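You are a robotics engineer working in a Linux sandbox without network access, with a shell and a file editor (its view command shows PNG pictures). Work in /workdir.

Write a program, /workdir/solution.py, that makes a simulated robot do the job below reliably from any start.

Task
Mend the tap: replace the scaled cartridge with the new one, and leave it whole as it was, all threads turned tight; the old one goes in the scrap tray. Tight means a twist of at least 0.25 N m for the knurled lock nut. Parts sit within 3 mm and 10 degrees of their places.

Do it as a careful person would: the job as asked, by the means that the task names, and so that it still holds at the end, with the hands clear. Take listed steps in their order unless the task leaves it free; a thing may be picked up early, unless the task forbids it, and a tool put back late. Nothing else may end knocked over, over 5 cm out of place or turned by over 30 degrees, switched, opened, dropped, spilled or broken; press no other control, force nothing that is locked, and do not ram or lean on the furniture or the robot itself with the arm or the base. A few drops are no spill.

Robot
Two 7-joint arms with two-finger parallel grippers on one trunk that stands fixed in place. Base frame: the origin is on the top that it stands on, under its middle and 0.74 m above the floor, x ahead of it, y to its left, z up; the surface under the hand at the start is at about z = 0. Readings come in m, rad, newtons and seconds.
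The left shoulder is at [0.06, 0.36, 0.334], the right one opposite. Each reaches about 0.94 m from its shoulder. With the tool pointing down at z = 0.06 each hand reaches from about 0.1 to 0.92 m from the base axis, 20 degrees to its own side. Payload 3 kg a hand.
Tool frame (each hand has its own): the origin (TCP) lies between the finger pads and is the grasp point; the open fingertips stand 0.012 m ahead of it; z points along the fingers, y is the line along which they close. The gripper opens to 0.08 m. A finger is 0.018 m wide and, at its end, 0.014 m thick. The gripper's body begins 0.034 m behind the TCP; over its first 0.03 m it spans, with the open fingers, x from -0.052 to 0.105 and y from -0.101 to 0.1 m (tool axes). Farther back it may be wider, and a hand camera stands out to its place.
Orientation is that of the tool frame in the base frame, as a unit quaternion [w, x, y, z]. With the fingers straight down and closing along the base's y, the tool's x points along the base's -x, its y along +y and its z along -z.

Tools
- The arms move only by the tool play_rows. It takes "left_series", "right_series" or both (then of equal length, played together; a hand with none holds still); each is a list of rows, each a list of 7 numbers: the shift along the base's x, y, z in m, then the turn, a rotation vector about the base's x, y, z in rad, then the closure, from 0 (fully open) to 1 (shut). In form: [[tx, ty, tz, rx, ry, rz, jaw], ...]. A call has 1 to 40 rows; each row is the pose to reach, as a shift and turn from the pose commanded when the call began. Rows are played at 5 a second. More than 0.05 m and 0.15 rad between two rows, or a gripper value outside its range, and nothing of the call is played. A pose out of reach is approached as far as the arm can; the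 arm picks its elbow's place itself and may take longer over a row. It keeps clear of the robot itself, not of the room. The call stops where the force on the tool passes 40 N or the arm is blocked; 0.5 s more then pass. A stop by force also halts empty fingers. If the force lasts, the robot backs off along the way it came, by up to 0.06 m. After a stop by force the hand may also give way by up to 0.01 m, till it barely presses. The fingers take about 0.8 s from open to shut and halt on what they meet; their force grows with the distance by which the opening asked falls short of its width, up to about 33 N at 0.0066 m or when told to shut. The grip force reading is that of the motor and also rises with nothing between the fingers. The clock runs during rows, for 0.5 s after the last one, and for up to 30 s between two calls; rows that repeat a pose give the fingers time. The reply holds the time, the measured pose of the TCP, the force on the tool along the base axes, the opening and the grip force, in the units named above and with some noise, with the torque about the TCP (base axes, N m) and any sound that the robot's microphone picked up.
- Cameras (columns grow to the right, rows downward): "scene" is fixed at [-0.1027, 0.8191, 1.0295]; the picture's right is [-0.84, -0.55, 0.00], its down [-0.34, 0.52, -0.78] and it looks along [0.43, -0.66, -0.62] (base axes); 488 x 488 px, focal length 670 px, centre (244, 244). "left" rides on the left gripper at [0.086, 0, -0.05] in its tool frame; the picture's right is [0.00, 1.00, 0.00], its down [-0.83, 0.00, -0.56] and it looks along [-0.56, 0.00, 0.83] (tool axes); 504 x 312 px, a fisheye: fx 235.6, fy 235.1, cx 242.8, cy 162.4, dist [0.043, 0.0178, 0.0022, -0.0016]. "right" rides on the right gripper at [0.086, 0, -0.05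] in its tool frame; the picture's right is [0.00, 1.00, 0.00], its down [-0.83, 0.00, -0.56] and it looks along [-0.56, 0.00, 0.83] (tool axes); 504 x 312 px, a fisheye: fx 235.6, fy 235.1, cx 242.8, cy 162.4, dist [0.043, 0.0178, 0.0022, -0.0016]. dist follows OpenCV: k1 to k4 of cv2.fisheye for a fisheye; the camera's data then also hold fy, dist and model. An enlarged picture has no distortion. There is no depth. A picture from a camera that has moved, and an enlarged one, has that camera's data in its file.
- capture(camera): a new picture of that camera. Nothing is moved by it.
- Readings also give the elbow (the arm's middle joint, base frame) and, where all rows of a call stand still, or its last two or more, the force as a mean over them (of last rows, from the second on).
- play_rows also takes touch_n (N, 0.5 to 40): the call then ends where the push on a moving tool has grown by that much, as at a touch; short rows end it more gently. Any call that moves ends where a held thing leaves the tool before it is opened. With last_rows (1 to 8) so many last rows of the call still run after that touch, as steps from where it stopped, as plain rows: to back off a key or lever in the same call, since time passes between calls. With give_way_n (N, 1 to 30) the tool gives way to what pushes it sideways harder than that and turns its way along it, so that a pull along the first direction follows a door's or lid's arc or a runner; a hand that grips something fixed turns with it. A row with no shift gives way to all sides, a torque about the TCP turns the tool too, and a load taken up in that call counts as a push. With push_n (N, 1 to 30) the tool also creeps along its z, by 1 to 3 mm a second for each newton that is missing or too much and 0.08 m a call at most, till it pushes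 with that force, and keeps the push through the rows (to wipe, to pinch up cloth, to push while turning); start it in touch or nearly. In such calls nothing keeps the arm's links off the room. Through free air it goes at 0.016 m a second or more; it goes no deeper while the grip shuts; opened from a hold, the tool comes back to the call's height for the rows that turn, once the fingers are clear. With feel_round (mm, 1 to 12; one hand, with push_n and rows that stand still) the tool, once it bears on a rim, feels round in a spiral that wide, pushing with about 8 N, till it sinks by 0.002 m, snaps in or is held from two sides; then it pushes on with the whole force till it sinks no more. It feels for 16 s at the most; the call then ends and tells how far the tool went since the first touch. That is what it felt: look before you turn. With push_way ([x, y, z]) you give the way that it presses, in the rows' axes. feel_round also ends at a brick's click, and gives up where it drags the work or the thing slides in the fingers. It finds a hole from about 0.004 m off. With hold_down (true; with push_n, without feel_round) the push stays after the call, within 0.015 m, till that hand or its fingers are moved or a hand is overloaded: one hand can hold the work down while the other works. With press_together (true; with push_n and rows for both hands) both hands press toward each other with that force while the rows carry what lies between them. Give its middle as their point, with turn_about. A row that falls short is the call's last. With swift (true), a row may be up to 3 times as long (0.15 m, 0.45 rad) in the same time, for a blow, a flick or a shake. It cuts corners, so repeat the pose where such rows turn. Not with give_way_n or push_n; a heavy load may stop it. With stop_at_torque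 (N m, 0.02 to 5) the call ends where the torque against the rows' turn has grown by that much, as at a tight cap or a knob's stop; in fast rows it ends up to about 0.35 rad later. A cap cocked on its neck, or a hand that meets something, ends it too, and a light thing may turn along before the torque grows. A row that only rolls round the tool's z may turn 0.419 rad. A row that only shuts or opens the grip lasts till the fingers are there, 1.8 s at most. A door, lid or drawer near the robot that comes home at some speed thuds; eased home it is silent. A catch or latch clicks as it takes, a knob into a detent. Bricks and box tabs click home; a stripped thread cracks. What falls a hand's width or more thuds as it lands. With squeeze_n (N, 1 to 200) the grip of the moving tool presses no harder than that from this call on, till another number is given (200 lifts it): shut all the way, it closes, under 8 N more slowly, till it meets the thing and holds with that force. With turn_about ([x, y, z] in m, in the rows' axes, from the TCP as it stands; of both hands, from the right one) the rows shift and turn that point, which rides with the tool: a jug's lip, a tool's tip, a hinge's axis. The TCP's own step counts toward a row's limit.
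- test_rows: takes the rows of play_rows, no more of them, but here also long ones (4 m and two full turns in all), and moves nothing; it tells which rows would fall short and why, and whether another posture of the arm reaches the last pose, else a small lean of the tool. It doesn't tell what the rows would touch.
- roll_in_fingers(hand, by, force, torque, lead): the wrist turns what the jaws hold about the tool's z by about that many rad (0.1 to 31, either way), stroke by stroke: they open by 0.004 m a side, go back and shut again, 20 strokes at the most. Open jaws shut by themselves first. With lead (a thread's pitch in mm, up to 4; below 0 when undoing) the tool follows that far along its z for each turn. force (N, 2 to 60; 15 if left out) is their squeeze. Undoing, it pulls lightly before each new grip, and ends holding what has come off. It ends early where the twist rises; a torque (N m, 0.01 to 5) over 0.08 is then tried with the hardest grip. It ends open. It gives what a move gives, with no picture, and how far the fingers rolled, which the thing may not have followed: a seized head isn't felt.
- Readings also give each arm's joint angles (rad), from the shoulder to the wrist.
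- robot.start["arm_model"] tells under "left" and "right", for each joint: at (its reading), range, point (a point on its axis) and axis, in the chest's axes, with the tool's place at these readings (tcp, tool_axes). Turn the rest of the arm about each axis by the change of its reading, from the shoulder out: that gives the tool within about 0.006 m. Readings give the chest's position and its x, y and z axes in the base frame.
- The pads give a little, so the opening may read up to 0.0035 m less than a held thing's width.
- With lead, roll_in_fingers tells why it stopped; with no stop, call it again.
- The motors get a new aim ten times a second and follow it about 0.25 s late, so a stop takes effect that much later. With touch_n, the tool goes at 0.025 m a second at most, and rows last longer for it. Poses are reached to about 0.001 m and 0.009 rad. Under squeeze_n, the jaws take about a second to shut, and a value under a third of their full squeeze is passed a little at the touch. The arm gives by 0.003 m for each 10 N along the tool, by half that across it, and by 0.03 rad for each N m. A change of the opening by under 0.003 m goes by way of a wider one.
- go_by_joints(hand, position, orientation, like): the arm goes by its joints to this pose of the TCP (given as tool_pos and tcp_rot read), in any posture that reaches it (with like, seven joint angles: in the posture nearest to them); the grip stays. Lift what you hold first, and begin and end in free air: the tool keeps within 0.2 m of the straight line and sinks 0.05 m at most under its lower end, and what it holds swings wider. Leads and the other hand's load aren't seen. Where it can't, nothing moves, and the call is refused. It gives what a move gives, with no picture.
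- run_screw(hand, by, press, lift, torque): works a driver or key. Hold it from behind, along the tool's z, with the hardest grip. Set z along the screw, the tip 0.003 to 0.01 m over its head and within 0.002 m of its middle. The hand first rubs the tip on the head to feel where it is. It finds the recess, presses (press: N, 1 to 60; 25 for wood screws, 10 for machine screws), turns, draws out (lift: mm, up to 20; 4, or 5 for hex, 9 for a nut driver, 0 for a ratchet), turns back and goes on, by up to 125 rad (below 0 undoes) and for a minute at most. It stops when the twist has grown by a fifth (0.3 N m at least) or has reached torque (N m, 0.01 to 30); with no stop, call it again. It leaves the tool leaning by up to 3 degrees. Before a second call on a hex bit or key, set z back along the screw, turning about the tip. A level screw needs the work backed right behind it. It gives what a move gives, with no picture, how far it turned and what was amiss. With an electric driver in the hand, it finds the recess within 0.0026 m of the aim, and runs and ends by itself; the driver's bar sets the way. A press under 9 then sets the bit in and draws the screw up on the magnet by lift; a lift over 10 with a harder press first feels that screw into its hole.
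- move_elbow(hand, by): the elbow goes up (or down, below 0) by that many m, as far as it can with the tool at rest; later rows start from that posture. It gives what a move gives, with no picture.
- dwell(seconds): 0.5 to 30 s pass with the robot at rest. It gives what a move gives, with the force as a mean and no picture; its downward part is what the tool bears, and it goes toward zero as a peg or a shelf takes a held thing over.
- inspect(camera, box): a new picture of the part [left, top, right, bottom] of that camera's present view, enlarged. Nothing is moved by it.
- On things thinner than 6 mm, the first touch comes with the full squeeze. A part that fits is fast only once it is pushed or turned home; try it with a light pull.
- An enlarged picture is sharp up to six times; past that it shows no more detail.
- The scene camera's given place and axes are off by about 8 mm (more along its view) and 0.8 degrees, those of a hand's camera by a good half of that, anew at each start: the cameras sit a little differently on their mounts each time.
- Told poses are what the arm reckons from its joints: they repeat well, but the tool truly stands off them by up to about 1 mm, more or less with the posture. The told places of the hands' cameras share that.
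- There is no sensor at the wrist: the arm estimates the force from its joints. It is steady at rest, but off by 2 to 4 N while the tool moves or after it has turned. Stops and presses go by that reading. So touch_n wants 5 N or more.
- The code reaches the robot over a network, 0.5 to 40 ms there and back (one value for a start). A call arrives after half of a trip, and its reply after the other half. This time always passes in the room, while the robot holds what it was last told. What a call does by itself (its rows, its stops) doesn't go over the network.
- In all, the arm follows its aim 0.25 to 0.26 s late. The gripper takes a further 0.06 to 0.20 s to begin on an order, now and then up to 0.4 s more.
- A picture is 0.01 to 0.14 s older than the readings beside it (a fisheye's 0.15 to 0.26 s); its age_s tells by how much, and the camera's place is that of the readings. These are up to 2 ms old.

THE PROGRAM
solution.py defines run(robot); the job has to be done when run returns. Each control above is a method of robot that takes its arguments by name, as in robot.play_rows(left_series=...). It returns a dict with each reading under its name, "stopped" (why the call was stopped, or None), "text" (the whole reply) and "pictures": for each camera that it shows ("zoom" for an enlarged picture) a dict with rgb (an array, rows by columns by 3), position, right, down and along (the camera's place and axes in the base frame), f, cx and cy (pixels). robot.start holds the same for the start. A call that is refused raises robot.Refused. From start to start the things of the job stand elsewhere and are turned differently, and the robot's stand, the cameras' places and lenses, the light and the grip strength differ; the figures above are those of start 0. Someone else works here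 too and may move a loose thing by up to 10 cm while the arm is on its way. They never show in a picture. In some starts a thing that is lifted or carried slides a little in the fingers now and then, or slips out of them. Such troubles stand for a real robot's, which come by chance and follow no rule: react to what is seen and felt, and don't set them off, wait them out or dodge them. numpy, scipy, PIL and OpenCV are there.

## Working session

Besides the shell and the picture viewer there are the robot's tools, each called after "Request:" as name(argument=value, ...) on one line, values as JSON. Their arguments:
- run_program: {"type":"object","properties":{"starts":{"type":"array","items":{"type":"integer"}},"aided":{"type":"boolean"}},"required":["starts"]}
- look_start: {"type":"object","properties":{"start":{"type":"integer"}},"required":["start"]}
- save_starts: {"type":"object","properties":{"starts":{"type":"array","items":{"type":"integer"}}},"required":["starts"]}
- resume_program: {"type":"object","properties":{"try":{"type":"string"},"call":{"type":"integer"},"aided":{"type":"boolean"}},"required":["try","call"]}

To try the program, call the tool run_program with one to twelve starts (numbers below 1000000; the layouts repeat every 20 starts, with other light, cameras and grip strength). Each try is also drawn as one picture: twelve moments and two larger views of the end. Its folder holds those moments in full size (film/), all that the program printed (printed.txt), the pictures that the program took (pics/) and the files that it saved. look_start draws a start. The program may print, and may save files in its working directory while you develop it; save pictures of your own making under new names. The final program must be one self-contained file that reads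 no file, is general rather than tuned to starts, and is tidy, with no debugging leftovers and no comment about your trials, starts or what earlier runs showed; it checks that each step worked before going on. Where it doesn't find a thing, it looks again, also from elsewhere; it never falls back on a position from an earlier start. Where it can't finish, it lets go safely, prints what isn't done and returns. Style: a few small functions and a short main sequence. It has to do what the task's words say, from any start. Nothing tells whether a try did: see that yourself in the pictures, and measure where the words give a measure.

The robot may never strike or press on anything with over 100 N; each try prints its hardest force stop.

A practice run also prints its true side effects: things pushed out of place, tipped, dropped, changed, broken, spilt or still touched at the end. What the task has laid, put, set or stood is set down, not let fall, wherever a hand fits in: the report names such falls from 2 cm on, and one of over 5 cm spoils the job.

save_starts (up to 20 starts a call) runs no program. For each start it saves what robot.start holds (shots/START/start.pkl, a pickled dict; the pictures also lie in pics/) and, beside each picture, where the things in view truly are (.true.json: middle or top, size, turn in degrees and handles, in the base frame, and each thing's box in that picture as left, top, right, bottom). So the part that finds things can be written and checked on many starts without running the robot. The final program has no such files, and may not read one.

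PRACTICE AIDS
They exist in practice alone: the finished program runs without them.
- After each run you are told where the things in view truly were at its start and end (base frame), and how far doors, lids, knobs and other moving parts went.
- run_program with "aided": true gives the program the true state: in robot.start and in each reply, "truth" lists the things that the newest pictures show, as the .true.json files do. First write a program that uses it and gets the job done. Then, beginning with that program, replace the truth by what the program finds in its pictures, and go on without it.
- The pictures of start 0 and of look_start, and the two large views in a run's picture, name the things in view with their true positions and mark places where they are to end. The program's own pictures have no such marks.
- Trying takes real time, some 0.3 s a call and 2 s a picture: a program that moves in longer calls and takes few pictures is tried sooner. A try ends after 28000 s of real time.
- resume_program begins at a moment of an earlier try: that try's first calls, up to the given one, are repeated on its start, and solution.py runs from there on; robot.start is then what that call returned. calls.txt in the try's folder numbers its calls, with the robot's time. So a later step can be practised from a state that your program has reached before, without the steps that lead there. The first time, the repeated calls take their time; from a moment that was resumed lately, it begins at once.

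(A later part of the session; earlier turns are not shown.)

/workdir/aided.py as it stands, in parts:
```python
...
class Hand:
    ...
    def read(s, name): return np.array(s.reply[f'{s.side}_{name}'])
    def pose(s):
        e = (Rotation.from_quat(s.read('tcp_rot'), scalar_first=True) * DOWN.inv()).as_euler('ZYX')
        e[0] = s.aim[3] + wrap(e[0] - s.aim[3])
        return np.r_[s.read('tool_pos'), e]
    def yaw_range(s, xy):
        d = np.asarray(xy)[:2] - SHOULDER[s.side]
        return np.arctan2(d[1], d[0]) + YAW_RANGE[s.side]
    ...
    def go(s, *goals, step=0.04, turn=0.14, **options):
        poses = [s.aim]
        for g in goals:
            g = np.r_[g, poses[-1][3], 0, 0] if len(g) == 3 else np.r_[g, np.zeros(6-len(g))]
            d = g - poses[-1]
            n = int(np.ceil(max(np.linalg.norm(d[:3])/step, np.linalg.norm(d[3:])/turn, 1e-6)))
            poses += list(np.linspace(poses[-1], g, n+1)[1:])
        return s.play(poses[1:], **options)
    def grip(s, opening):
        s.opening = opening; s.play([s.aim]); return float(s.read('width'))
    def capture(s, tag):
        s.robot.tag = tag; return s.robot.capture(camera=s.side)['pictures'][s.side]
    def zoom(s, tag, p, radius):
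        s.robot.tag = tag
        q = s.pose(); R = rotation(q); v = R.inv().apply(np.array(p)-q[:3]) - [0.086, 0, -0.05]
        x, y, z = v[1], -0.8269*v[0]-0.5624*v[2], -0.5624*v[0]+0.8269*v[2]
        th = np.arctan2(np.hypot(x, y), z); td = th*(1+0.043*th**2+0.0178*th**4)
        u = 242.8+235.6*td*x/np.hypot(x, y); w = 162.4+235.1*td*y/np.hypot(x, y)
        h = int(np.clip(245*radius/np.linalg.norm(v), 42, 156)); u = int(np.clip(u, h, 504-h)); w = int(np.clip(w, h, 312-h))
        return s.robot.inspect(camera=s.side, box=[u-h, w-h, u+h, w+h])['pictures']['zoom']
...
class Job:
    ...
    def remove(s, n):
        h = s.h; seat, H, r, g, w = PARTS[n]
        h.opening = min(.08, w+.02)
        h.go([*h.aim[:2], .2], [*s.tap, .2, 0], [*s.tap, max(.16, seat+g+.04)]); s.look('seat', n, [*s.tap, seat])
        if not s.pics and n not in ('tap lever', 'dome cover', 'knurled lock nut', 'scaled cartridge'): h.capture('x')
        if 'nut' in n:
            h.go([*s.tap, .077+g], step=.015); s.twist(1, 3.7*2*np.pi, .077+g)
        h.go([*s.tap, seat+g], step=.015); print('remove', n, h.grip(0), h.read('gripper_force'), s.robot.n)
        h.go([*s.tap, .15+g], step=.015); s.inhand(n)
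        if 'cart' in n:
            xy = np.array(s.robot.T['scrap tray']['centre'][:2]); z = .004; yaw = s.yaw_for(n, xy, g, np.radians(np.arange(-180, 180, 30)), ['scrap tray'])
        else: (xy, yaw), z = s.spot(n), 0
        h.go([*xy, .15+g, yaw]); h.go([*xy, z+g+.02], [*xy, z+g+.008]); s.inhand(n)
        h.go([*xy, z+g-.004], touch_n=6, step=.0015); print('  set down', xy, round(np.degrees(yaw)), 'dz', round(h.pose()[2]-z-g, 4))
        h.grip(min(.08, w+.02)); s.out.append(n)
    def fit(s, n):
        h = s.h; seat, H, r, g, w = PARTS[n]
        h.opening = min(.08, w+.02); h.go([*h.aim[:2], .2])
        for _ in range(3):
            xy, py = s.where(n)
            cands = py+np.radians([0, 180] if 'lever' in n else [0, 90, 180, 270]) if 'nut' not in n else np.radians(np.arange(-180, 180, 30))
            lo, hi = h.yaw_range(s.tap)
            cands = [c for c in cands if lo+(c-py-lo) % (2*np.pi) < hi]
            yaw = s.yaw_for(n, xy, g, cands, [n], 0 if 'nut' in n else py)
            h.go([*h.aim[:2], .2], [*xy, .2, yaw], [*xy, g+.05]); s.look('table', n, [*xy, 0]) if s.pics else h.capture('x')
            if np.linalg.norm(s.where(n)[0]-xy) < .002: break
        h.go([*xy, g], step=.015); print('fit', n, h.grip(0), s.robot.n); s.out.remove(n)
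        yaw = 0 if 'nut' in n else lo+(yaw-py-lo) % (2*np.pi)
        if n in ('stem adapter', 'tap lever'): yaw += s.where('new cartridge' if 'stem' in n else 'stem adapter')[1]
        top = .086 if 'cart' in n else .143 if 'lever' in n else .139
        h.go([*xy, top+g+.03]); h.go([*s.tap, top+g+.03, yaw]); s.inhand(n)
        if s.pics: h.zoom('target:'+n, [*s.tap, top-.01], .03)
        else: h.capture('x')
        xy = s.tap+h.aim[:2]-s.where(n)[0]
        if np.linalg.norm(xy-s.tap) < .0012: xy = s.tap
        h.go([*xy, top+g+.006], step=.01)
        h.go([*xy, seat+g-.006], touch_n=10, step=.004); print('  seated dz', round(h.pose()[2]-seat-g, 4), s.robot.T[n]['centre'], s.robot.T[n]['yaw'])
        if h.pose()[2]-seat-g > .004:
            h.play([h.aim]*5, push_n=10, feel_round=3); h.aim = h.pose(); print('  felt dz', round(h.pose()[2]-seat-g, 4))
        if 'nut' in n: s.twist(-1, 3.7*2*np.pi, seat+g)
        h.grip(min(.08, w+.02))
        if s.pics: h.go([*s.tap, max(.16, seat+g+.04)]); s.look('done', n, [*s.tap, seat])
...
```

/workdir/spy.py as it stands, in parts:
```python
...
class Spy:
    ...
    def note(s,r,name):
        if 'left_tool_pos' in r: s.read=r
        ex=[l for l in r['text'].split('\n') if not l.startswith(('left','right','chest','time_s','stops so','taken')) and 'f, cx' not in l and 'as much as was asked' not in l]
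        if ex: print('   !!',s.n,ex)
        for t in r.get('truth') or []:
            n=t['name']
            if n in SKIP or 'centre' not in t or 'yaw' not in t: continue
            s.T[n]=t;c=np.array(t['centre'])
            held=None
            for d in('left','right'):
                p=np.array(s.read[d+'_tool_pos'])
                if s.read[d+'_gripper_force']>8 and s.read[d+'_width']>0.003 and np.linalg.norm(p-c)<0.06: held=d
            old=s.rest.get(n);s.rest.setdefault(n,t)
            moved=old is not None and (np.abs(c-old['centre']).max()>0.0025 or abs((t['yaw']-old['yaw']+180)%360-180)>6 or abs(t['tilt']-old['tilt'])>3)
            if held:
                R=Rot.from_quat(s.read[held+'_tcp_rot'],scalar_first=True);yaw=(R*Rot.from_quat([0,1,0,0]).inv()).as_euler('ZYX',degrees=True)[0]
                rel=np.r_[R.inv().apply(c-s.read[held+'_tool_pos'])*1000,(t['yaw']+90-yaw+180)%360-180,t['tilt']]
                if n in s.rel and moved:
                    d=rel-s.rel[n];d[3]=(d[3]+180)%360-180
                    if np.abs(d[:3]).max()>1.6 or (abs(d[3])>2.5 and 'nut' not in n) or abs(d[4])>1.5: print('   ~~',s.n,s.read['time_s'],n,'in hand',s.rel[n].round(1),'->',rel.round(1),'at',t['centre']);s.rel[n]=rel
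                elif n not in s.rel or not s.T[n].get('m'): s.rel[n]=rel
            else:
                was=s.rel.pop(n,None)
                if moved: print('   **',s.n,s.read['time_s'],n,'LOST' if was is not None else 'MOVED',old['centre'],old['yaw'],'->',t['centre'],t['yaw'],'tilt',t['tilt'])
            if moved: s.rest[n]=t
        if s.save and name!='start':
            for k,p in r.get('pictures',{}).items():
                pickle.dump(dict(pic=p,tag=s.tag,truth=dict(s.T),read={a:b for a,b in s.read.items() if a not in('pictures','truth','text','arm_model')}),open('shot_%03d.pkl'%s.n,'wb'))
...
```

Request:
run_program(starts=[0,2,3,4,5,6], aided=true)

```text
start 0: the program ran to its end; ended at 411 s after 285 calls; force stops 2, the hardest at 40 N; side effects: none; picture: runs/013_start0/film.png
truly, at the start (base frame, m): new cartridge middle [0.208, -0.03, 0.037], turned -42.0 degrees; tap lever middle [0.299, 0.05, 0.14], turned -90.0 degrees; dome cover middle [0.325, 0.05, 0.1], turned -90.0 degrees; scrap top [0.186, -0.169, 0.004], turned -23.0 degrees; leaflet middle [0.559, -0.004, 0.133], turned -92.0 degrees; tool box lid middle [0.614, 0.57, 0.167], turned to -0.0 degrees (shut 0.0, open 105.0)
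truly, at the end (base frame, m): tap lever middle [0.3, 0.053, 0.141], turned -95.0 degrees; dome cover middle [0.325, 0.05, 0.1], turned -90.0 degrees; scaled cartridge middle [0.187, -0.167, 0.041], turned 151.0 degrees; scrap top [0.186, -0.169, 0.004], turned -23.0 degrees; leaflet middle [0.559, -0.004, 0.133], turned -92.0 degrees; scrap tray middle [0.186, -0.169, 0.015], turned -23.0 degrees
truly, parts that move: tool box lid turns from 0 (shut) to 105 (open) degrees: -0 at the start, -0 to -0 on the way, -0 at the end
left
remove tap lever 0.04 33.6 27
  set down [0.34 0.17] -90 dz -0.0014
remove stem adapter 0.0144 33.0 38
  set down [ 0.32 -0.11] 0 dz 0.0002
   !! 49 ['heard: pop']
remove dome cover 0.0507 33.1 49
  set down [ 0.38 -0.15] 0 dz -0.0006
remove heat limit ring 0.03 32.9 60
   ~~ 66 80.5 heat limit ring in hand [0.1 0.2 8.9 0.  0. ] -> [  0.   -0.1   8.7 -20.    0. ] at [0.4, 0.25, 0.005]
  set down [0.4  0.25] 0 dz 0.0
  twist [(0.19, -22.0), (0.07, 47.0), (-0.06, 115.0), (-0.19, -176.0)] 32.1
  twist [(0.22, -107.0), (0.09, -38.0), (0.03, 31.0), (-0.18, 100.0)] 32.4
  twist [(0.2, 169.0), (0.12, -122.0), (0.01, -53.0), (-0.29, 16.0)] 33.0
  twist [(0.23, 85.0), (0.09, 154.0), (-0.07, -137.0), (-0.28, -68.0)] 32.7
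  twist [(0.13, 1.0), (0.12, 70.0), (0.03, 139.0), (-0.14, -152.0)] 33.0
remove knurled lock nut 0.0437 33.2 114
  set down [0.4  0.33] -45 dz 0.0003
remove thrust ring 0.0289 33.2 125
  set down [0.48 0.35] 0 dz -0.0001
remove scaled cartridge 0.0074 32.9 136
  set down [ 0.186 -0.169] -120 dz -0.0003
fit new cartridge 0.0074 148
  seated dz -0.0007 [0.323, 0.05, 0.103] -90.0
fit thrust ring 0.0292 162
  seated dz -0.0001 [0.325, 0.05, 0.102] -90.0
fit knurled lock nut 0.0433 176
  seated dz -0.0003 [0.325, 0.05, 0.098] 133.0
  twist [(-0.07, 64.0), (-0.04, -5.0), (0.03, -74.0), (0.14, -143.0)] 32.3
  twist [(-0.2, 148.0), (-0.2, 79.0), (0.04, 10.0), (0.1, -59.0)] 33.3
  twist [(-0.28, -130.0), (0.04, 161.0), (0.3, 92.0), (0.19, 23.0)] 32.2
  twist [(-0.1, -46.0), (0.12, -115.0), (0.21, 177.0), (0.31, 108.0)] 33.2
   !! 221 ['stopped in row 5 (left hand): the force on the tool passed its limit at 40 N (the readings are from after the stop); the commanded pose is now the measured one']
   !! 222 ['stopped in row 4 (left hand): the force on the tool passed its limit at 40 N (the readings are from after the stop); the commanded pose is now the measured one']
  twist [(0.25, 40.0), (0.6, -18.0), (0.01, -39.0), (-0.41, -39.0)] 32.4
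fit heat limit ring 0.03 232
   ~~ 234 354.1 heat limit ring in hand [-0.3 -0.5  8.3 -1.2  0. ] -> [  0.3   0.3   9.4 -22.3   0. ] at [0.326, 0.051, 0.173]
  seated dz -0.0003 [0.325, 0.049, 0.114] -111.0
fit dome cover 0.0503 246
   !! 252 ['heard: snap']
  seated dz -0.0003 [0.325, 0.05, 0.1] -90.0
fit stem adapter 0.0144 260
  seated dz 0.0007 [0.325, 0.05, 0.132] -95.0
fit tap lever 0.04 274
  seated dz 0.0013 [0.3, 0.053, 0.141] -95.0

start 2: the program ran to its end; ended at 426 s after 290 calls; force stops 5, the hardest at 40 N; side effects: none; picture: runs/013_start2/film.png
truly, at the start (base frame, m): new cartridge middle [0.153, -0.087, 0.037], turned -29.0 degrees; tap lever middle [0.349, 0.1, 0.14], turned -90.0 degrees; dome cover middle [0.375, 0.1, 0.1], turned -90.0 degrees; scrap top [0.365, -0.2, 0.004], turned -90.0 degrees; scrap tray middle [0.365, -0.2, 0.015], turned -90.0 degrees; leaflet middle [0.616, 0.113, 0.133], turned -102.0 degrees; tool box lid middle [0.664, 0.62, 0.167], turned to -0.0 degrees (shut 0.0, open 105.0)
truly, at the end (base frame, m): tap lever middle [0.349, 0.102, 0.139], turned -96.0 degrees; dome cover middle [0.375, 0.1, 0.1], turned -90.0 degrees; scaled cartridge middle [0.363, -0.2, 0.041], turned -90.0 degrees; scrap top [0.365, -0.2, 0.004], turned -90.0 degrees; leaflet middle [0.616, 0.113, 0.133], turned -102.0 degrees; scrap tray middle [0.365, -0.2, 0.015], turned -90.0 degrees
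truly, parts that move: tool box lid turns from 0 (shut) to 105 (open) degrees: -0 at the start, -0 to -0 on the way, -0 at the end
m two sides; the commanded pose is now the measured one']
   ~~ 169 253.9 thrust ring in hand [ 0.7  0.6  8.7 -0.1  5. ] -> [0.7 0.1 9.3 0.1 1. ] at [0.374, 0.101, 0.102]
  felt dz -0.0002
fit knurled lock nut 0.0437 177
  seated dz 0.0002 [0.375, 0.1, 0.098] 87.0
  twist [(-0.08, 18.0), (-0.32, -51.0), (-0.35, -120.0), (-0.34, 171.0)] 35.0
  twist [(-0.29, 102.0), (-0.28, 33.0), (-0.12, -36.0), (-0.31, -105.0)] 35.0
   ~~ 206 315.0 thrust ring in hand [ 1.7 -0.1  3.1 81.2  0. ] -> [  0.6  -1.3   2.9 146.2   0. ] at [0.375, 0.101, 0.102]
  twist [(-0.01, -174.0), (-0.02, 117.0), (-0.23, 48.0), (-0.1, -20.0)] 34.7
   ** 210 322.1 thrust ring MOVED [0.375, 0.101, 0.102] -97.0 -> [0.374, 0.101, 0.102] -88.0 tilt 0
   ~~ 214 330.7 thrust ring in hand [ 1.9 -0.1  2.8 79.8  0. ] -> [  0.7  -1.4   2.7 144.8   0. ] at [0.375, 0.101, 0.102]
  twist [(-0.19, -90.0), (-0.28, -158.0), (-0.07, 133.0), (-0.14, 64.0)] 34.9
   !! 222 ['stopped in row 9 (left hand): the force on the tool passed its limit at 40 N (the readings are from after the stop); the commanded pose is now the measured one']
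   !! 223 ['stopped in row 4 (left hand): the force on the tool passed its limit at 40 N (the readings are from after the stop); the commanded pose is now the measured one']
  twist [(0.13, -5.0), (0.33, -70.0), (-0.58, -79.0), (0.0, -79.0)] 32.3
fit heat limit ring 0.03 233
  seated dz -0.0006 [0.375, 0.1, 0.115] -90.0
   ** 242 370.0 stem adapter LOST [0.374, 0.103, 0.184] -99.0 -> [0.375, 0.099, 0.132] -96.0 tilt 0
fit dome cover 0.0505 247
   !! 253 ['heard: snap']
  seated dz 0.0006 [0.375, 0.1, 0.1] -90.0
   !! 258 ['stopped in row 5 (left hand): the force on the tool passed its limit at 40 N (the readings are from after the stop); the commanded pose is now the measured one']
   !! 260 ['stopped in row 2 (left hand): the force on the tool passed its limit at 40 N (the readings are from after the stop); the commanded pose is now the measured one']
fit stem adapter 0.0144 261
  seated dz -0.0016 [0.375, 0.1, 0.182] -96.0
   ** 270 399.3 stem adapter LOST [0.375, 0.1, 0.182] -96.0 -> [0.375, 0.099, 0.132] -96.0 tilt 0
   ** 272 404.5 tap lever MOVED [0.38, 0.247, 0.012] -180.0 -> [0.325, 0.256, 0.012] -173.0 tilt 0
   ** 274 407.7 tap lever MOVED [0.325, 0.256, 0.012] -173.0 -> [0.314, 0.258, 0.012] -172.0 tilt 0
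fit tap lever 0.0398 279
  seated dz 0.001 [0.349, 0.102, 0.141] -96.0
   ** 286 424.2 tap lever LOST [0.349, 0.102, 0.141] -96.0 -> [0.349, 0.102, 0.139] -96.0 tilt 4

start 3: the program crashed; ended at 74 s after 64 calls; force stops 2, the hardest at 44 N; side effects: none; picture: runs/013_start3/film.png
truly, at the start (base frame, m): new cartridge middle [0.344, -0.043, 0.037], turned 15.0 degrees; tap lever middle [0.299, 0.1, 0.14], turned -90.0 degrees; dome cover middle [0.325, 0.1, 0.1], turned -90.0 degrees; scrap top [0.315, -0.2, 0.004], turned -90.0 degrees; leaflet middle [0.599, 0.097, 0.133], turned -94.0 degrees; tool box lid middle [0.614, 0.62, 0.167], turned to -0.0 degrees (shut 0.0, open 105.0); scrap tray middle [0.315, -0.2, 0.015], turned -90.0 degrees
truly, at the end (base frame, m): new cartridge middle [0.344, -0.043, 0.037], turned 15.0 degrees; tap lever middle [0.396, 0.22, 0.012], turned -89.0 degrees; knurled lock nut middle [0.325, 0.1, 0.093], turned -89.0 degrees; dome cover middle [0.334, 0.102, 0.126], turned -1.0 degrees; scrap top [0.315, -0.2, 0.004], turned -90.0 degrees; scrap tray middle [0.315, -0.2, 0.015], turned -90.0 degrees; leaflet middle [0.599, 0.097, 0.133], turned -94.0 degrees
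truly, parts that move: tool box lid turns from 0 (shut) to 105 (open) degrees: -0 at the start, -0 to -0 on the way, -0 at the end
left
remove tap lever 0.0399 33.6 27
  set down [0.42 0.22] 0 dz -0.0015
   !! 37 ['stopped in row 3 (left hand): the force on the tool passed its limit at 40 N (the readings are from after the stop); the commanded pose is now the measured one']
remove stem adapter 0.0395 33.3 38
  set down [0.42 0.22] 0 dz 0.0053
   !! 49 ['heard: pop']
remove dome cover 0.0504 34.4 49
  set down [ 0.24 -0.06] 0 dz -0.0006
   ** 57 67.0 dome cover MOVED [0.24, -0.06, 0.026] -90.0 -> [0.326, 0.101, 0.134] -90.0 tilt 1
   !! 59 ['heard: snap']
   ** 59 68.2 dome cover MOVED [0.326, 0.101, 0.134] -90.0 -> [0.325, 0.1, 0.1] -90.0 tilt 0
remove heat limit ring 0.05 31.4 60
   !! 61 ['heard: pop']
   !! 63 ['stopped in row 3 (left hand): the force on the tool passed its limit at 44 N (the readings are from after the stop); the commanded pose is now the measured one']
   ** 63 72.0 dome cover LOST [0.324, 0.1, 0.139] -90.0 -> [0.334, 0.102, 0.126] -1.0 tilt 22
Traceback (most recent call last):
  File "solution.py", line 6, in run
    aided.Job(Spy(robot),True).run()
    ~~~~~~~~~~~~~~~~~~~~~~~~~~~~~~^^
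  File "/workdir/aided.py", line 175, in run
    for n in names[:7]: s.remove(n)
                        ~~~~~~~~^^^
  File "/workdir/aided.py", line 137, in remove
    h.go([*xy, .15+g, yaw]); h.go([*xy, z+g+.02], [*xy, z+g+.008]); s.inhand(n)
                                                                    ~~~~~~~~^^^
  File "/workdir/aided.py", line 114, in inhand
    if s.h.read('width') < .003: raise RuntimeError('lost '+n)
                                 ^^^^^^^^^^^^^^^^^^^^^^^^^^^^^
RuntimeError: lost heat limit ring

start 4: the program crashed; ended at 75 s after 64 calls; force stops 4, the hardest at 66 N; side effects: hk dome is still touched; picture: runs/013_start4/film.png
truly, at the start (base frame, m): new cartridge middle [0.249, 0.078, 0.037], turned 5.0 degrees; tap lever middle [0.349, 0.1, 0.14], turned -90.0 degrees; dome cover middle [0.375, 0.1, 0.1], turned -90.0 degrees; scrap top [0.367, -0.142, 0.004], turned 153.0 degrees; tool box lid middle [0.664, 0.62, 0.167], turned to -0.0 degrees (shut 0.0, open 105.0); leaflet middle [0.631, 0.128, 0.133], turned -76.0 degrees; scrap tray middle [0.367, -0.142, 0.015], turned 153.0 degrees; tool box middle [0.665, 0.62, 0.062], turned -87.0 degrees
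truly, at the end (base frame, m): new cartridge middle [0.249, 0.078, 0.037], turned 5.0 degrees; tap lever middle [0.38, -0.047, 0.018], turned 3.0 degrees; knurled lock nut middle [0.375, 0.1, 0.093], turned -89.0 degrees; dome cover middle [0.375, 0.11, 0.126], turned -60.0 degrees; scrap top [0.367, -0.142, 0.004], turned 153.0 degrees; leaflet middle [0.631, 0.128, 0.133], turned -76.0 degrees; scrap tray middle [0.367, -0.142, 0.015], turned 153.0 degrees; tool box lid middle [0.664, 0.62, 0.167], turned to -0.0 degrees (shut 0.0, open 105.0)
truly, parts that move: tool box lid turns from 0 (shut) to 105 (open) degrees: -0 at the start, -0 to -0 on the way, -0 at the end
right
remove tap lever 0.0398 38.0 27
  set down [0.38 0.24] 45 dz -0.0014
   !! 37 ['stopped in row 3 (right hand): the force on the tool passed its limit at 44 N (the readings are from after the stop); the commanded pose is now the measured one']
remove stem adapter 0.0392 37.5 38
   !! 42 ['stopped in row 5 (right hand): the force on the tool passed its limit at 40 N (the readings are from after the stop); the commanded pose is now the measured one']
   ~~ 42 48.3 tap lever in hand [24.8 -0.1 16.5 -0.   4. ] -> [24.5  0.7 13.7 -1.1  8. ] at [0.38, -0.044, 0.018]
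  set down [ 0.38 -0.02] 90 dz 0.0127
   ** 46 55.0 tap lever LOST [0.38, -0.044, 0.018] -1.0 -> [0.38, -0.047, 0.018] 3.0 tilt 8
remove dome cover 0.0506 37.9 49
   !! 50 ['heard: pop']
  set down [0.38 0.24] 45 dz -0.0004
   ** 57 69.3 dome cover MOVED [0.381, 0.24, 0.026] -45.0 -> [0.376, 0.1, 0.14] -90.0 tilt 0
   ** 59 70.4 dome cover MOVED [0.376, 0.1, 0.14] -90.0 -> [0.376, 0.1, 0.101] -89.0 tilt 3
remove heat limit ring 0.0502 35.3 60
   !! 63 ['stopped in row 3 (right hand): the force on the tool passed its limit at 66 N (the readings are from after the stop); the commanded pose is now the measured one']
   ** 63 73.9 dome cover LOST [0.375, 0.1, 0.141] -89.0 -> [0.375, 0.11, 0.128] -61.0 tilt 23
   !! 64 ['stopped in row 2 (right hand): the force on the tool passed its limit at 40 N (the readings are from after the stop); the commanded pose is now the measured one']
Traceback (most recent call last):
  File "solution.py", line 6, in run
    aided.Job(Spy(robot),True).run()
    ~~~~~~~~~~~~~~~~~~~~~~~~~~~~~~^^
  File "/workdir/aided.py", line 175, in run
    for n in names[:7]: s.remove(n)
                        ~~~~~~~~^^^
  File "/workdir/aided.py", line 137, in remove
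    h.go([*xy, .15+g, yaw]); h.go([*xy, z+g+.02], [*xy, z+g+.008]); s.inhand(n)
                                                                    ~~~~~~~~^^^
  File "/workdir/aided.py", line 114, in inhand
    if s.h.read('width') < .003: raise RuntimeError('lost '+n)
                                 ^^^^^^^^^^^^^^^^^^^^^^^^^^^^^
RuntimeError: lost heat limit ring

start 5: the program crashed; ended at 83 s after 64 calls; force stops 0; side effects: none; picture: runs/013_start5/film.png
truly, at the start (base frame, m): new cartridge middle [0.199, 0.069, 0.037], turned -115.0 degrees; tap lever middle [0.249, 0.15, 0.14], turned -90.0 degrees; dome cover middle [0.275, 0.15, 0.1], turned -90.0 degrees; scrap top [0.265, -0.15, 0.004], turned -90.0 degrees; tool box lid middle [0.564, 0.67, 0.167], turned to -0.0 degrees (shut 0.0, open 105.0); leaflet middle [0.501, 0.046, 0.133], turned -105.0 degrees; tool box middle [0.565, 0.67, 0.062], turned -87.0 degrees
truly, at the end (base frame, m): new cartridge middle [0.199, 0.069, 0.037], turned -115.0 degrees; stem adapter middle [0.28, -0.01, 0.011], turned -89.0 degrees; tap lever middle [0.382, 0.328, 0.012], turned -135.0 degrees; dome cover middle [0.293, 0.141, 0.132], turned 1.0 degrees; scrap top [0.265, -0.15, 0.004], turned -90.0 degrees; scrap tray middle [0.265, -0.15, 0.015], turned -90.0 degrees; leaflet middle [0.501, 0.046, 0.133], turned -105.0 degrees
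truly, parts that move: tool box lid turns from 0 (shut) to 105 (open) degrees: -0 at the start, -0 to -0 on the way, -0 at the end
left
remove tap lever 0.0398 32.5 27
  set down [0.4  0.31] -45 dz -0.0012
remove stem adapter 0.0143 32.7 38
  set down [ 0.28 -0.01] 0 dz 0.0003
remove dome cover 0.0507 33.0 49
   !! 50 ['heard: pop']
  set down [ 0.14 -0.09] 0 dz -0.0004
   ** 57 76.5 dome cover MOVED [0.14, -0.091, 0.026] -90.0 -> [0.274, 0.15, 0.132] -90.0 tilt 1
   !! 59 ['heard: snap']
   ** 59 77.7 dome cover MOVED [0.274, 0.15, 0.132] -90.0 -> [0.275, 0.15, 0.1] -90.0 tilt 0
remove heat limit ring 0.0501 30.9 60
   !! 61 ['heard: pop']
   !! 63 ['stopped in row 4 (left hand): the held thing left the tool; the commanded pose is now the measured one']
   ** 63 81.3 dome cover LOST [0.275, 0.15, 0.139] -90.0 -> [0.293, 0.141, 0.132] 1.0 tilt 40
Traceback (most recent call last):
  File "solution.py", line 6, in run
    aided.Job(Spy(robot),True).run()
    ~~~~~~~~~~~~~~~~~~~~~~~~~~~~~~^^
  File "/workdir/aided.py", line 175, in run
    for n in names[:7]: s.remove(n)
                        ~~~~~~~~^^^
  File "/workdir/aided.py", line 137, in remove
    h.go([*xy, .15+g, yaw]); h.go([*xy, z+g+.02], [*xy, z+g+.008]); s.inhand(n)
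                                                                    ~~~~~~~~^^^
  File "/workdir/aided.py", line 114, in inhand
    if s.h.read('width') < .003: raise RuntimeError('lost '+n)
                                 ^^^^^^^^^^^^^^^^^^^^^^^^^^^^^
RuntimeError: lost heat limit ring

start 6: the program crashed; ended at 48 s after 42 calls; force stops 1, the hardest at 44 N; side effects: hk lever is still touched; picture: runs/013_start6/film.png
truly, at the start (base frame, m): new cartridge middle [0.082, 0.037, 0.037], turned -24.0 degrees; tap lever middle [0.299, 0.2, 0.14], turned -90.0 degrees; dome cover middle [0.325, 0.2, 0.1], turned -90.0 degrees; scrap top [0.315, -0.1, 0.004], turned -90.0 degrees; leaflet middle [0.6, 0.277, 0.133], turned -85.0 degrees; tool box lid middle [0.614, 0.72, 0.167], turned to -0.0 degrees (shut 0.0, open 105.0); scrap tray middle [0.315, -0.1, 0.015], turned -90.0 degrees
truly, at the end (base frame, m): new cartridge middle [0.082, 0.037, 0.037], turned -24.0 degrees; stem adapter middle [0.325, 0.2, 0.132], turned -89.0 degrees; tap lever middle [0.341, 0.075, 0.009], turned -112.0 degrees; dome cover middle [0.325, 0.2, 0.1], turned -90.0 degrees; scrap top [0.315, -0.1, 0.004], turned -90.0 degrees; scrap tray middle [0.315, -0.1, 0.015], turned -90.0 degrees; leaflet middle [0.6, 0.277, 0.133], turned -85.0 degrees; tool box lid middle [0.614, 0.72, 0.167], turned to -0.0 degrees (shut 0.0, open 105.0)
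truly, parts that move: tool box lid turns from 0 (shut) to 105 (open) degrees: -0 at the start, -0 to -0 on the way, -0 at the end
right
remove tap lever 0.0398 30.9 27
  set down [0.32 0.08] 90 dz -0.0011
   !! 37 ['stopped in row 3 (right hand): the force on the tool passed its limit at 44 N (the readings are from after the stop); the commanded pose is now the measured one']
   ~~ 37 43.8 tap lever in hand [25.1 -0.4 19.1  0.   2. ] -> [25.4  0.2 17.4 -0.   0. ] at [0.3, 0.201, 0.141]
remove stem adapter 0.0391 30.2 38
   !! 41 ['heard: thud', 'stopped in row 5 (right hand): the held thing left the tool; the commanded pose is now the measured one']
   ** 41 46.9 tap lever LOST [0.3, 0.2, 0.151] -90.0 -> [0.332, 0.081, 0.017] -126.0 tilt 16
   ** 42 48.4 tap lever MOVED [0.332, 0.081, 0.017] -126.0 -> [0.341, 0.075, 0.009] -112.0 tilt 19
Traceback (most recent call last):
  File "solution.py", line 6, in run
    aided.Job(Spy(robot),True).run()
    ~~~~~~~~~~~~~~~~~~~~~~~~~~~~~~^^
  File "/workdir/aided.py", line 175, in run
    for n in names[:7]: s.remove(n)
                        ~~~~~~~~^^^
  File "/workdir/aided.py", line 137, in remove
    h.go([*xy, .15+g, yaw]); h.go([*xy, z+g+.02], [*xy, z+g+.008]); s.inhand(n)
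                                                                    ~~~~~~~~^^^
  File "/workdir/aided.py", line 114, in inhand
    if s.h.read('width') < .003: raise RuntimeError('lost '+n)
                                 ^^^^^^^^^^^^^^^^^^^^^^^^^^^^^
RuntimeError: lost stem adapter
```

```bash
cd /workdir; for d in runs/01[3-8]*; do echo == $d; grep -E '!!|~~|\*\*|felt|Error' $d/printed.txt | cut -c1-200; done
```

```text
== runs/013_start0
   !! 49 ['heard: pop']
   ~~ 66 80.5 heat limit ring in hand [0.1 0.2 8.9 0.  0. ] -> [  0.   -0.1   8.7 -20.    0. ] at [0.4, 0.25, 0.005]
   !! 221 ['stopped in row 5 (left hand): the force on the tool passed its limit at 40 N (the readings are from after the stop); the commanded pose is now the measured one']
   !! 222 ['stopped in row 4 (left hand): the force on the tool passed its limit at 40 N (the readings are from after the stop); the commanded pose is now the measured one']
   ~~ 234 354.1 heat limit ring in hand [-0.3 -0.5  8.3 -1.2  0. ] -> [  0.3   0.3   9.4 -22.3   0. ] at [0.326, 0.051, 0.173]
   !! 252 ['heard: snap']
== runs/013_start2
   !! 37 ['stopped in row 3 (left hand): the force on the tool passed its limit at 40 N (the readings are from after the stop); the commanded pose is now the measured one']
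   ~~ 37 45.5 tap lever in hand [24.8  0.9 11.8  0.3  1. ] -> [26.1  0.6  8.5  0.1  0. ] at [0.35, 0.1, 0.141]
   !! 50 ['heard: pop']
   ** 57 74.2 dome cover MOVED [0.46, 0.241, 0.026] -90.0 -> [0.46, 0.238, 0.026] -90.0 tilt 0
   ~~ 61 77.6 stem adapter in hand [ 0.2 -0.1 -8.6 -0.1  0. ] -> [ 0.6  2.8 -2.5 -6.1 26. ] at [0.374, 0.103, 0.166]
   ~~ 85 118.5 knurled lock nut in hand [ -0.5  -0.7  11.2 138.7   0. ] -> [  0.1   1.1  10.6 138.9   0. ] at [0.375, 0.1, 0.095]
   ~~ 129 196.3 thrust ring in hand [ 1.2  1.2  9.7 -7.1  0. ] -> [-0.5  0.6 10.4 -7.1  0. ] at [0.261, -0.159, 0.011]
   ~~ 150 226.4 new cartridge in hand [-0.4 -0.7 31.  89.7  1. ] -> [ 0.4 -2.3 31.2 89.8  0. ] at [0.373, 0.101, 0.152]
   ~~ 168 247.0 thrust ring in hand [ 0.9  0.7  9.6 -0.1  0. ] -> [ 0.7  0.6  8.7 -0.1  5. ] at [0.376, 0.099, 0.123]
   !! 169 ['the left tool went since the first touch: [-0.0017, 0.0018, -0.0001]', 'stopped in row 5 (left hand): it sank and bears again, or is held from two sides; the commanded pose is now the meas
   ~~ 169 253.9 thrust ring in hand [ 0.7  0.6  8.7 -0.1  5. ] -> [0.7 0.1 9.3 0.1 1. ] at [0.374, 0.101, 0.102]
  felt dz -0.0002
   ~~ 206 315.0 thrust ring in hand [ 1.7 -0.1  3.1 81.2  0. ] -> [  0.6  -1.3   2.9 146.2   0. ] at [0.375, 0.101, 0.102]
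   ** 210 322.1 thrust ring MOVED [0.375, 0.101, 0.102] -97.0 -> [0.374, 0.101, 0.102] -88.0 tilt 0
   ~~ 214 330.7 thrust ring in hand [ 1.9 -0.1  2.8 79.8  0. ] -> [  0.7  -1.4   2.7 144.8   0. ] at [0.375, 0.101, 0.102]
   !! 222 ['stopped in row 9 (left hand): the force on the tool passed its limit at 40 N (the readings are from after the stop); the commanded pose is now the measured one']
   !! 223 ['stopped in row 4 (left hand): the force on the tool passed its limit at 40 N (the readings are from after the stop); the commanded pose is now the measured one']
   ** 242 370.0 stem adapter LOST [0.374, 0.103, 0.184] -99.0 -> [0.375, 0.099, 0.132] -96.0 tilt 0
   !! 253 ['heard: snap']
   !! 258 ['stopped in row 5 (left hand): the force on the tool passed its limit at 40 N (the readings are from after the stop); the commanded pose is now the measured one']
   !! 260 ['stopped in row 2 (left hand): the force on the tool passed its limit at 40 N (the readings are from after the stop); the commanded pose is now the measured one']
   ** 270 399.3 stem adapter LOST [0.375, 0.1, 0.182] -96.0 -> [0.375, 0.099, 0.132] -96.0 tilt 0
   ** 272 404.5 tap lever MOVED [0.38, 0.247, 0.012] -180.0 -> [0.325, 0.256, 0.012] -173.0 tilt 0
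   ** 274 407.7 tap lever MOVED [0.325, 0.256, 0.012] -173.0 -> [0.314, 0.258, 0.012] -172.0 tilt 0
   ** 286 424.2 tap lever LOST [0.349, 0.102, 0.141] -96.0 -> [0.349, 0.102, 0.139] -96.0 tilt 4
== runs/013_start3
   !! 37 ['stopped in row 3 (left hand): the force on the tool passed its limit at 40 N (the readings are from after the stop); the commanded pose is now the measured one']
   !! 49 ['heard: pop']
   ** 57 67.0 dome cover MOVED [0.24, -0.06, 0.026] -90.0 -> [0.326, 0.101, 0.134] -90.0 tilt 1
   !! 59 ['heard: snap']
   ** 59 68.2 dome cover MOVED [0.326, 0.101, 0.134] -90.0 -> [0.325, 0.1, 0.1] -90.0 tilt 0
   !! 61 ['heard: pop']
   !! 63 ['stopped in row 3 (left hand): the force on the tool passed its limit at 44 N (the readings are from after the stop); the commanded pose is now the measured one']
   ** 63 72.0 dome cover LOST [0.324, 0.1, 0.139] -90.0 -> [0.334, 0.102, 0.126] -1.0 tilt 22
    ~~~~~~~~~~~~~~~~~~~~~~~~~~~~~~^^
                        ~~~~~~~~^^^
                                                                    ~~~~~~~~^^^
    if s.h.read('width') < .003: raise RuntimeError('lost '+n)
RuntimeError: lost heat limit ring
== runs/013_start4
   !! 37 ['stopped in row 3 (right hand): the force on the tool passed its limit at 44 N (the readings are from after the stop); the commanded pose is now the measured one']
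   !! 42 ['stopped in row 5 (right hand): the force on the tool passed its limit at 40 N (the readings are from after the stop); the commanded pose is now the measured one']
   ~~ 42 48.3 tap lever in hand [24.8 -0.1 16.5 -0.   4. ] -> [24.5  0.7 13.7 -1.1  8. ] at [0.38, -0.044, 0.018]
   ** 46 55.0 tap lever LOST [0.38, -0.044, 0.018] -1.0 -> [0.38, -0.047, 0.018] 3.0 tilt 8
   !! 50 ['heard: pop']
   ** 57 69.3 dome cover MOVED [0.381, 0.24, 0.026] -45.0 -> [0.376, 0.1, 0.14] -90.0 tilt 0
   ** 59 70.4 dome cover MOVED [0.376, 0.1, 0.14] -90.0 -> [0.376, 0.1, 0.101] -89.0 tilt 3
   !! 63 ['stopped in row 3 (right hand): the force on the tool passed its limit at 66 N (the readings are from after the stop); the commanded pose is now the measured one']
   ** 63 73.9 dome cover LOST [0.375, 0.1, 0.141] -89.0 -> [0.375, 0.11, 0.128] -61.0 tilt 23
   !! 64 ['stopped in row 2 (right hand): the force on the tool passed its limit at 40 N (the readings are from after the stop); the commanded pose is now the measured one']
    ~~~~~~~~~~~~~~~~~~~~~~~~~~~~~~^^
                        ~~~~~~~~^^^
                                                                    ~~~~~~~~^^^
    if s.h.read('width') < .003: raise RuntimeError('lost '+n)
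RuntimeError: lost heat limit ring
== runs/013_start5
   !! 50 ['heard: pop']
   ** 57 76.5 dome cover MOVED [0.14, -0.091, 0.026] -90.0 -> [0.274, 0.15, 0.132] -90.0 tilt 1
   !! 59 ['heard: snap']
   ** 59 77.7 dome cover MOVED [0.274, 0.15, 0.132] -90.0 -> [0.275, 0.15, 0.1] -90.0 tilt 0
   !! 61 ['heard: pop']
   !! 63 ['stopped in row 4 (left hand): the held thing left the tool; the commanded pose is now the measured one']
   ** 63 81.3 dome cover LOST [0.275, 0.15, 0.139] -90.0 -> [0.293, 0.141, 0.132] 1.0 tilt 40
    ~~~~~~~~~~~~~~~~~~~~~~~~~~~~~~^^
                        ~~~~~~~~^^^
                                                                    ~~~~~~~~^^^
    if s.h.read('width') < .003: raise RuntimeError('lost '+n)
RuntimeError: lost heat limit ring
== runs/013_start6
   !! 37 ['stopped in row 3 (right hand): the force on the tool passed its limit at 44 N (the readings are from after the stop); the commanded pose is now the measured one']
   ~~ 37 43.8 tap lever in hand [25.1 -0.4 19.1  0.   2. ] -> [25.4  0.2 17.4 -0.   0. ] at [0.3, 0.201, 0.141]
   !! 41 ['heard: thud', 'stopped in row 5 (right hand): the held thing left the tool; the commanded pose is now the measured one']
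   ** 41 46.9 tap lever LOST [0.3, 0.2, 0.151] -90.0 -> [0.332, 0.081, 0.017] -126.0 tilt 16
   ** 42 48.4 tap lever MOVED [0.332, 0.081, 0.017] -126.0 -> [0.341, 0.075, 0.009] -112.0 tilt 19
    ~~~~~~~~~~~~~~~~~~~~~~~~~~~~~~^^
                        ~~~~~~~~^^^
                                                                    ~~~~~~~~^^^
    if s.h.read('width') < .003: raise RuntimeError('lost '+n)
RuntimeError: lost stem adapter
```

```bash
cd /workdir; python3 - <<'E'
s=open('aided.py').read()
s=s.replace("        h.opening = min(.08, w+.02)\n        h.go([*h.aim[:2], .2], [*s.tap","        h.go([*h.aim[:2], .2]); h.opening = min(.08, w+.02)\n        h.go([*s.tap")
s=s.replace("h.opening = min(.08, w+.02); h.go([*h.aim[:2], .2])","h.go([*h.aim[:2], .2]); h.opening = min(.08, w+.02)")
open('aided.py','w').write(s)
E
cat > solution.py <<'E'
import sys
sys.path.insert(0,'/workdir')
from spy import Spy
from aided import *
def run(robot):
    robot=Spy(robot);h=Hand(robot,'left');h.opening=0;h.capture('x')
    lo,hi=h.yaw_range([.325,.05]);h.aim[3]=lo+(h.aim[3]-lo)%(2*np.pi)
    def s(t): print(t,np.degrees(h.pose()[3:]).round(1),h.pose()[:3],h.read('wrist_force'),h.read('moment'),h.read('width'),robot.T['knurled lock nut']['yaw'],(h.reply['stopped'] or '')[11:70])
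    z=h.aim[2];P=[.325,.05,z]
    h.grip(.062);h.go([*P,hi-.5],turn=.4);s('open');h.grip(0);s('shut')
    h.go([*P,lo+.5],turn=.1,stop_at_torque=.5);s('a')
    h.grip(.062);s('open');h.grip(0);s('shut')
    h.go([*P,h.aim[3]-.6],turn=.05,stop_at_torque=.5);s('b')
    h.grip(.062);s('open');h.grip(0);s('shut')
    h.go([*P,h.aim[3]-.6],turn=.05,stop_at_torque=.8);s('c')
    h.grip(.062);s('open');h.grip(0);s('shut')
    for i in range(6):
        h.go([*P,h.aim[3]-.2],turn=.1);s('d')
E
```

```text
(no output)
```

Request:
resume_program(try="013_start0", call=219, aided=true)

```text
start 0: the program ran to its end; ended at 361 s after 19 calls; force stops 2, the hardest at 40 N; side effects: hk lock nut is still touched; hk cartridge is still touched; picture: runs/014_start0/film.png
truly, at the start (base frame, m): new cartridge middle [0.208, -0.03, 0.037], turned -42.0 degrees; tap lever middle [0.299, 0.05, 0.14], turned -90.0 degrees; dome cover middle [0.325, 0.05, 0.1], turned -90.0 degrees; scrap top [0.186, -0.169, 0.004], turned -23.0 degrees; leaflet middle [0.559, -0.004, 0.133], turned -92.0 degrees; tool box lid middle [0.614, 0.57, 0.167], turned to -0.0 degrees (shut 0.0, open 105.0)
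truly, at the end (base frame, m): new cartridge middle [0.323, 0.05, 0.102], turned -97.0 degrees; heat limit ring middle [0.4, 0.25, 0.005], turned -110.0 degrees; stem adapter middle [0.319, -0.11, 0.011], turned -90.0 degrees; tap lever middle [0.339, 0.195, 0.012], turned 178.0 degrees; knurled lock nut middle [0.325, 0.05, 0.093], turned -20.0 degrees; dome cover middle [0.38, -0.15, 0.026], turned -90.0 degrees; scaled cartridge middle [0.187, -0.167, 0.041], turned 151.0 degrees; scrap top [0.186, -0.169, 0.004], turned -23.0 degrees; leaflet middle [0.559, -0.004, 0.133], turned -92.0 degrees; scrap tray middle [0.186, -0.169, 0.015], turned -23.0 degrees
truly, parts that move: tool box lid turns from 0 (shut) to 105 (open) degrees: -0 at the start, -0 to -0 on the way, -0 at the end
open [31.7  0.   0. ] [0.3253 0.05   0.1043] [-0.4 -0.9  4.6] [ 0.11  0.07 -0.28] 0.0614 40.0 
shut [31.3  0.4 -0.1] [0.3252 0.0497 0.1045] [-2.1 -1.   5.5] [ 0.    0.19 -0.23] 0.0433 40.0 
   !! 5 ['stopped in row 6 (left hand): the torque grew by the amount asked; the commanded pose is now the measured one']
a [ 7.7  0.2 -0.1] [0.3252 0.0496 0.1044] [-0.6 -0.1  2.9] [ 0.06 -0.11 -0.3 ] 0.0433 16.0 row 6 (left hand): the torque grew by the amount asked; the
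open [ 7.8  0.2 -0.1] [0.3253 0.0497 0.1045] [ 1.3 -0.8  0.8] [ 0.11 -0.05 -0.03] 0.0622 16.0 
shut [ 7.8  0.2 -0.1] [0.3253 0.0496 0.1045] [ 1.6 -0.3  0.3] [-0.43 -0.19 -0.09] 0.0433 16.0 
   !! 8 ['stopped in row 4 (left hand): the torque grew by the amount asked; the commanded pose is now the measured one']
b [-0.9  0.3 -0.1] [0.3253 0.0496 0.1045] [-0.5  0.6  2.3] [-0.03  0.08  0.  ] 0.0433 8.0 row 4 (left hand): the torque grew by the amount asked; the
open [-0.3  0.3 -0.1] [0.3253 0.0496 0.1045] [-0.2 -0.2  0.3] [-0.11 -0.06  0.16] 0.0622 8.0 
shut [-0.3  0.2 -0.1] [0.3253 0.0496 0.1045] [-0.9  0.   1.3] [0.33 0.12 0.27] 0.0433 8.0 
c [-34.1  -0.   -0.1] [0.3251 0.0497 0.1044] [-0.1 -0.7  0.5] [ 0.17 -0.28  0.61] 0.0433 -19.0 
open [-35.   0.   0.] [0.325  0.0497 0.1044] [ 0.2 -0.2 -0.5] [ 0.02 -0.2   0.12] 0.0622 -19.0 
shut [-34.9   0.    0. ] [0.325  0.0498 0.1044] [0.6 0.6 0.2] [-0.35  0.13 -0.03] 0.0433 -19.0 
d [-45.5   0.    0. ] [0.3254 0.0494 0.1044] [-1.1  0.3  0.5] [ 0.04 -0.38  0.6 ] 0.0437 -19.0 
   !! 15 ['stopped in row 2 (left hand): the force on the tool passed its limit at 40 N (the readings are from after the stop); the commanded pose is now the measured one']
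d [-57.6  -0.1  -0.1] [0.3247 0.0502 0.1051] [-0.3 -1.5 -0.7] [ 0.12 -0.45  0.35] 0.0433 -20.0 row 2 (left hand): the force on the tool passed its limit a
d [-67.7  -0.1  -0.2] [0.3255 0.0492 0.1043] [-1.8  0.3  4.2] [-0.26 -0.2   0.56] 0.0429 -20.0 
d [-79.7   0.2   0. ] [0.3252 0.0503 0.1043] [-0.3  0.9  2.9] [-0.22  0.15  0.38] 0.0437 -20.0 
d [-91.6   0.1  -0.1] [0.3253 0.0499 0.105 ] [-1.3  2.5  6.5] [-0.34 -0.22  0.21] 0.0429 -20.0 
   !! 19 ['stopped in row 2 (left hand): the force on the tool passed its limit at 40 N (the readings are from after the stop); the commanded pose is now the measured one']
d [-94.5   0.1  -0.1] [0.325  0.0493 0.1044] [0.6 1.8 1.6] [-0.33 -0.03 -0.12] 0.0425 -20.0 row 2 (left hand): the force on the tool passed its limit a
```

```bash
cd /workdir; sed -i 's/z=h.aim\[2\];/z=.108;/' solution.py; sed -i "s/if ex: print/if ex and not os.environ.get('Q'): print/" spy.py; sed -i "s/^import sys$/import sys,os;os.environ['Q']='1'/" solution.py
```

```text
(no output)
```

Request:
resume_program(try="013_start0", call=219, aided=true)

```text
start 0: the program ran to its end; ended at 356 s after 19 calls; force stops 0; side effects: hk lock nut is still touched; picture: runs/015_start0/film.png
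truly, at the start (base frame, m): new cartridge middle [0.208, -0.03, 0.037], turned -42.0 degrees; tap lever middle [0.299, 0.05, 0.14], turned -90.0 degrees; dome cover middle [0.325, 0.05, 0.1], turned -90.0 degrees; scrap top [0.186, -0.169, 0.004], turned -23.0 degrees; leaflet middle [0.559, -0.004, 0.133], turned -92.0 degrees; tool box lid middle [0.614, 0.57, 0.167], turned to -0.0 degrees (shut 0.0, open 105.0)
truly, at the end (base frame, m): new cartridge middle [0.323, 0.05, 0.102], turned -96.0 degrees; heat limit ring middle [0.4, 0.25, 0.005], turned -110.0 degrees; stem adapter middle [0.319, -0.11, 0.011], turned -90.0 degrees; tap lever middle [0.339, 0.195, 0.012], turned 178.0 degrees; knurled lock nut middle [0.325, 0.05, 0.093], turned 40.0 degrees; dome cover middle [0.38, -0.15, 0.026], turned -90.0 degrees; scaled cartridge middle [0.187, -0.167, 0.041], turned 151.0 degrees; scrap top [0.186, -0.169, 0.004], turned -23.0 degrees; leaflet middle [0.559, -0.004, 0.133], turned -92.0 degrees; scrap tray middle [0.186, -0.169, 0.015], turned -23.0 degrees
truly, parts that move: tool box lid turns from 0 (shut) to 105 (open) degrees: -0 at the start, -0 to -0 on the way, -0 at the end
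open [31.6  0.1 -0.1] [0.3246 0.0512 0.106 ] [-1.4  0.4 -1.3] [ 0.07 -0.04 -0.35] 0.0614 40.0 
shut [31.2  0.1 -0.1] [0.3248 0.0494 0.1058] [ 1.6 -2.2 -1.1] [-0.2   0.1  -0.37] 0.0433 40.0 
a [29.2  0.1  0. ] [0.3251 0.0496 0.1059] [ 1.2 -1.1  1. ] [0.58 0.3  0.01] 0.0433 40.0 row 2 (left hand): the torque grew by the amount asked; the
open [29.7  0.1  0. ] [0.3251 0.0496 0.1058] [ 1.3 -0.1  0.9] [0.09 0.05 0.08] 0.0622 40.0 
shut [29.7  0.1  0. ] [0.3251 0.0496 0.1058] [ 1.4 -0.6  0.9] [0.47 0.44 0.2 ] 0.0433 40.0 
b [28.7  0.1  0. ] [0.3252 0.0496 0.1058] [-0.1  0.3 -0.9] [-0.46 -0.21 -0.22] 0.0433 40.0 row 2 (left hand): the torque grew by the amount asked; the
open [29.2  0.1  0. ] [0.3252 0.0496 0.1058] [ 0.8  0.  -0.7] [ 0.13 -0.03  0.  ] 0.0622 40.0 
shut [29.2  0.1  0. ] [0.3252 0.0496 0.1057] [ 1.1  0.4 -1.2] [-0.28 -0.23 -0.1 ] 0.0433 40.0 
c [-3.8  0.2 -0.1] [0.3246 0.05   0.1072] [-3.  -2.5  1.9] [-0.16 -0.14  0.78] 0.0429 40.0 
open [-5.3  0.1 -0. ] [0.3251 0.0498 0.1082] [-0.5 -0.4  1.8] [-0.08 -0.22 -0.06] 0.0618 40.0 
shut [-4.9  0.1 -0. ] [0.3251 0.0497 0.1081] [-0.1 -0.5  2.2] [-0.27 -0.2  -0.16] 0.0429 40.0 
d [-16.1  -0.1   0.2] [0.325  0.0497 0.1085] [-0.2 -3.3  4.6] [ 0.19 -0.28  0.27] 0.0437 40.0 
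d [-28.   -0.   -0.1] [0.3249 0.0499 0.1084] [-1.  -1.8  4.5] [-0.45 -0.09  0.13] 0.0433 40.0 
d [-38.4  -0.   -0.1] [0.325  0.0499 0.1083] [-0.5 -1.   2.2] [-0.07 -0.34  0.93] 0.0429 40.0 
d [-50.5  -0.   -0.1] [0.325  0.0499 0.1085] [ 0.  -0.7  2.7] [-0.4  -0.13  0.47] 0.0437 40.0 
d [-62.7   0.1  -0.1] [0.3249 0.0501 0.1085] [-1.5  0.5  2.9] [-0.03 -0.49  0.06] 0.0429 40.0 
d [-73.    0.1  -0.1] [0.3251 0.0498 0.1085] [-1.6 -0.3  2.7] [-0.2  -0.12  0.73] 0.0433 40.0
```

```bash
cd /workdir; cat > solution.py <<'E'
import sys,os;os.environ['Q']='1'
sys.path.insert(0,'/workdir')
from spy import Spy
from aided import *
def run(robot):
    robot=Spy(robot);h=Hand(robot,'left');h.opening=0;h.capture('x')
    lo,hi=h.yaw_range([.325,.05]);h.aim[3]=lo+(h.aim[3]-lo)%(2*np.pi)
    f=open('log.txt','w')
    def s(t): print(t,np.degrees(h.pose()[3]).round(),h.pose()[2],h.read('wrist_force'),h.read('moment')[2],h.read('width'),[(t['name'][:3],t['yaw']) for t in h.reply['truth'] if t['name'][:3] in('knu','new','thr')],(h.reply['stopped'] or '')[30:70],[l for l in h.reply['text'].split('\n') if 'heard' in l],file=f)
    z=.1122
    for k in range(5):
        h.grip(.062);h.go([.325,.05,z,h.aim[3]]);h.go([.325,.05,z,hi-.3],turn=.4);s('open');h.grip(0)
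        n=2 if k<3 else 12
        for i in range(n if k<4 else 8):
            z=max(.108,z-.0015*(hi-lo-.6)/2/np.pi/n)
            h.go([.325,.05,z,hi-.3-(hi-lo-.6)*(i+1)/n]);s('do')
    h.grip(.062);s('open');h.zoom('n',[.325,.05,.095],.03);h.grip(0)
    for i in range(5):
        h.go([.325,.05,z,h.aim[3]+.3]);s('undo')
E
```

```text
(no output)
```

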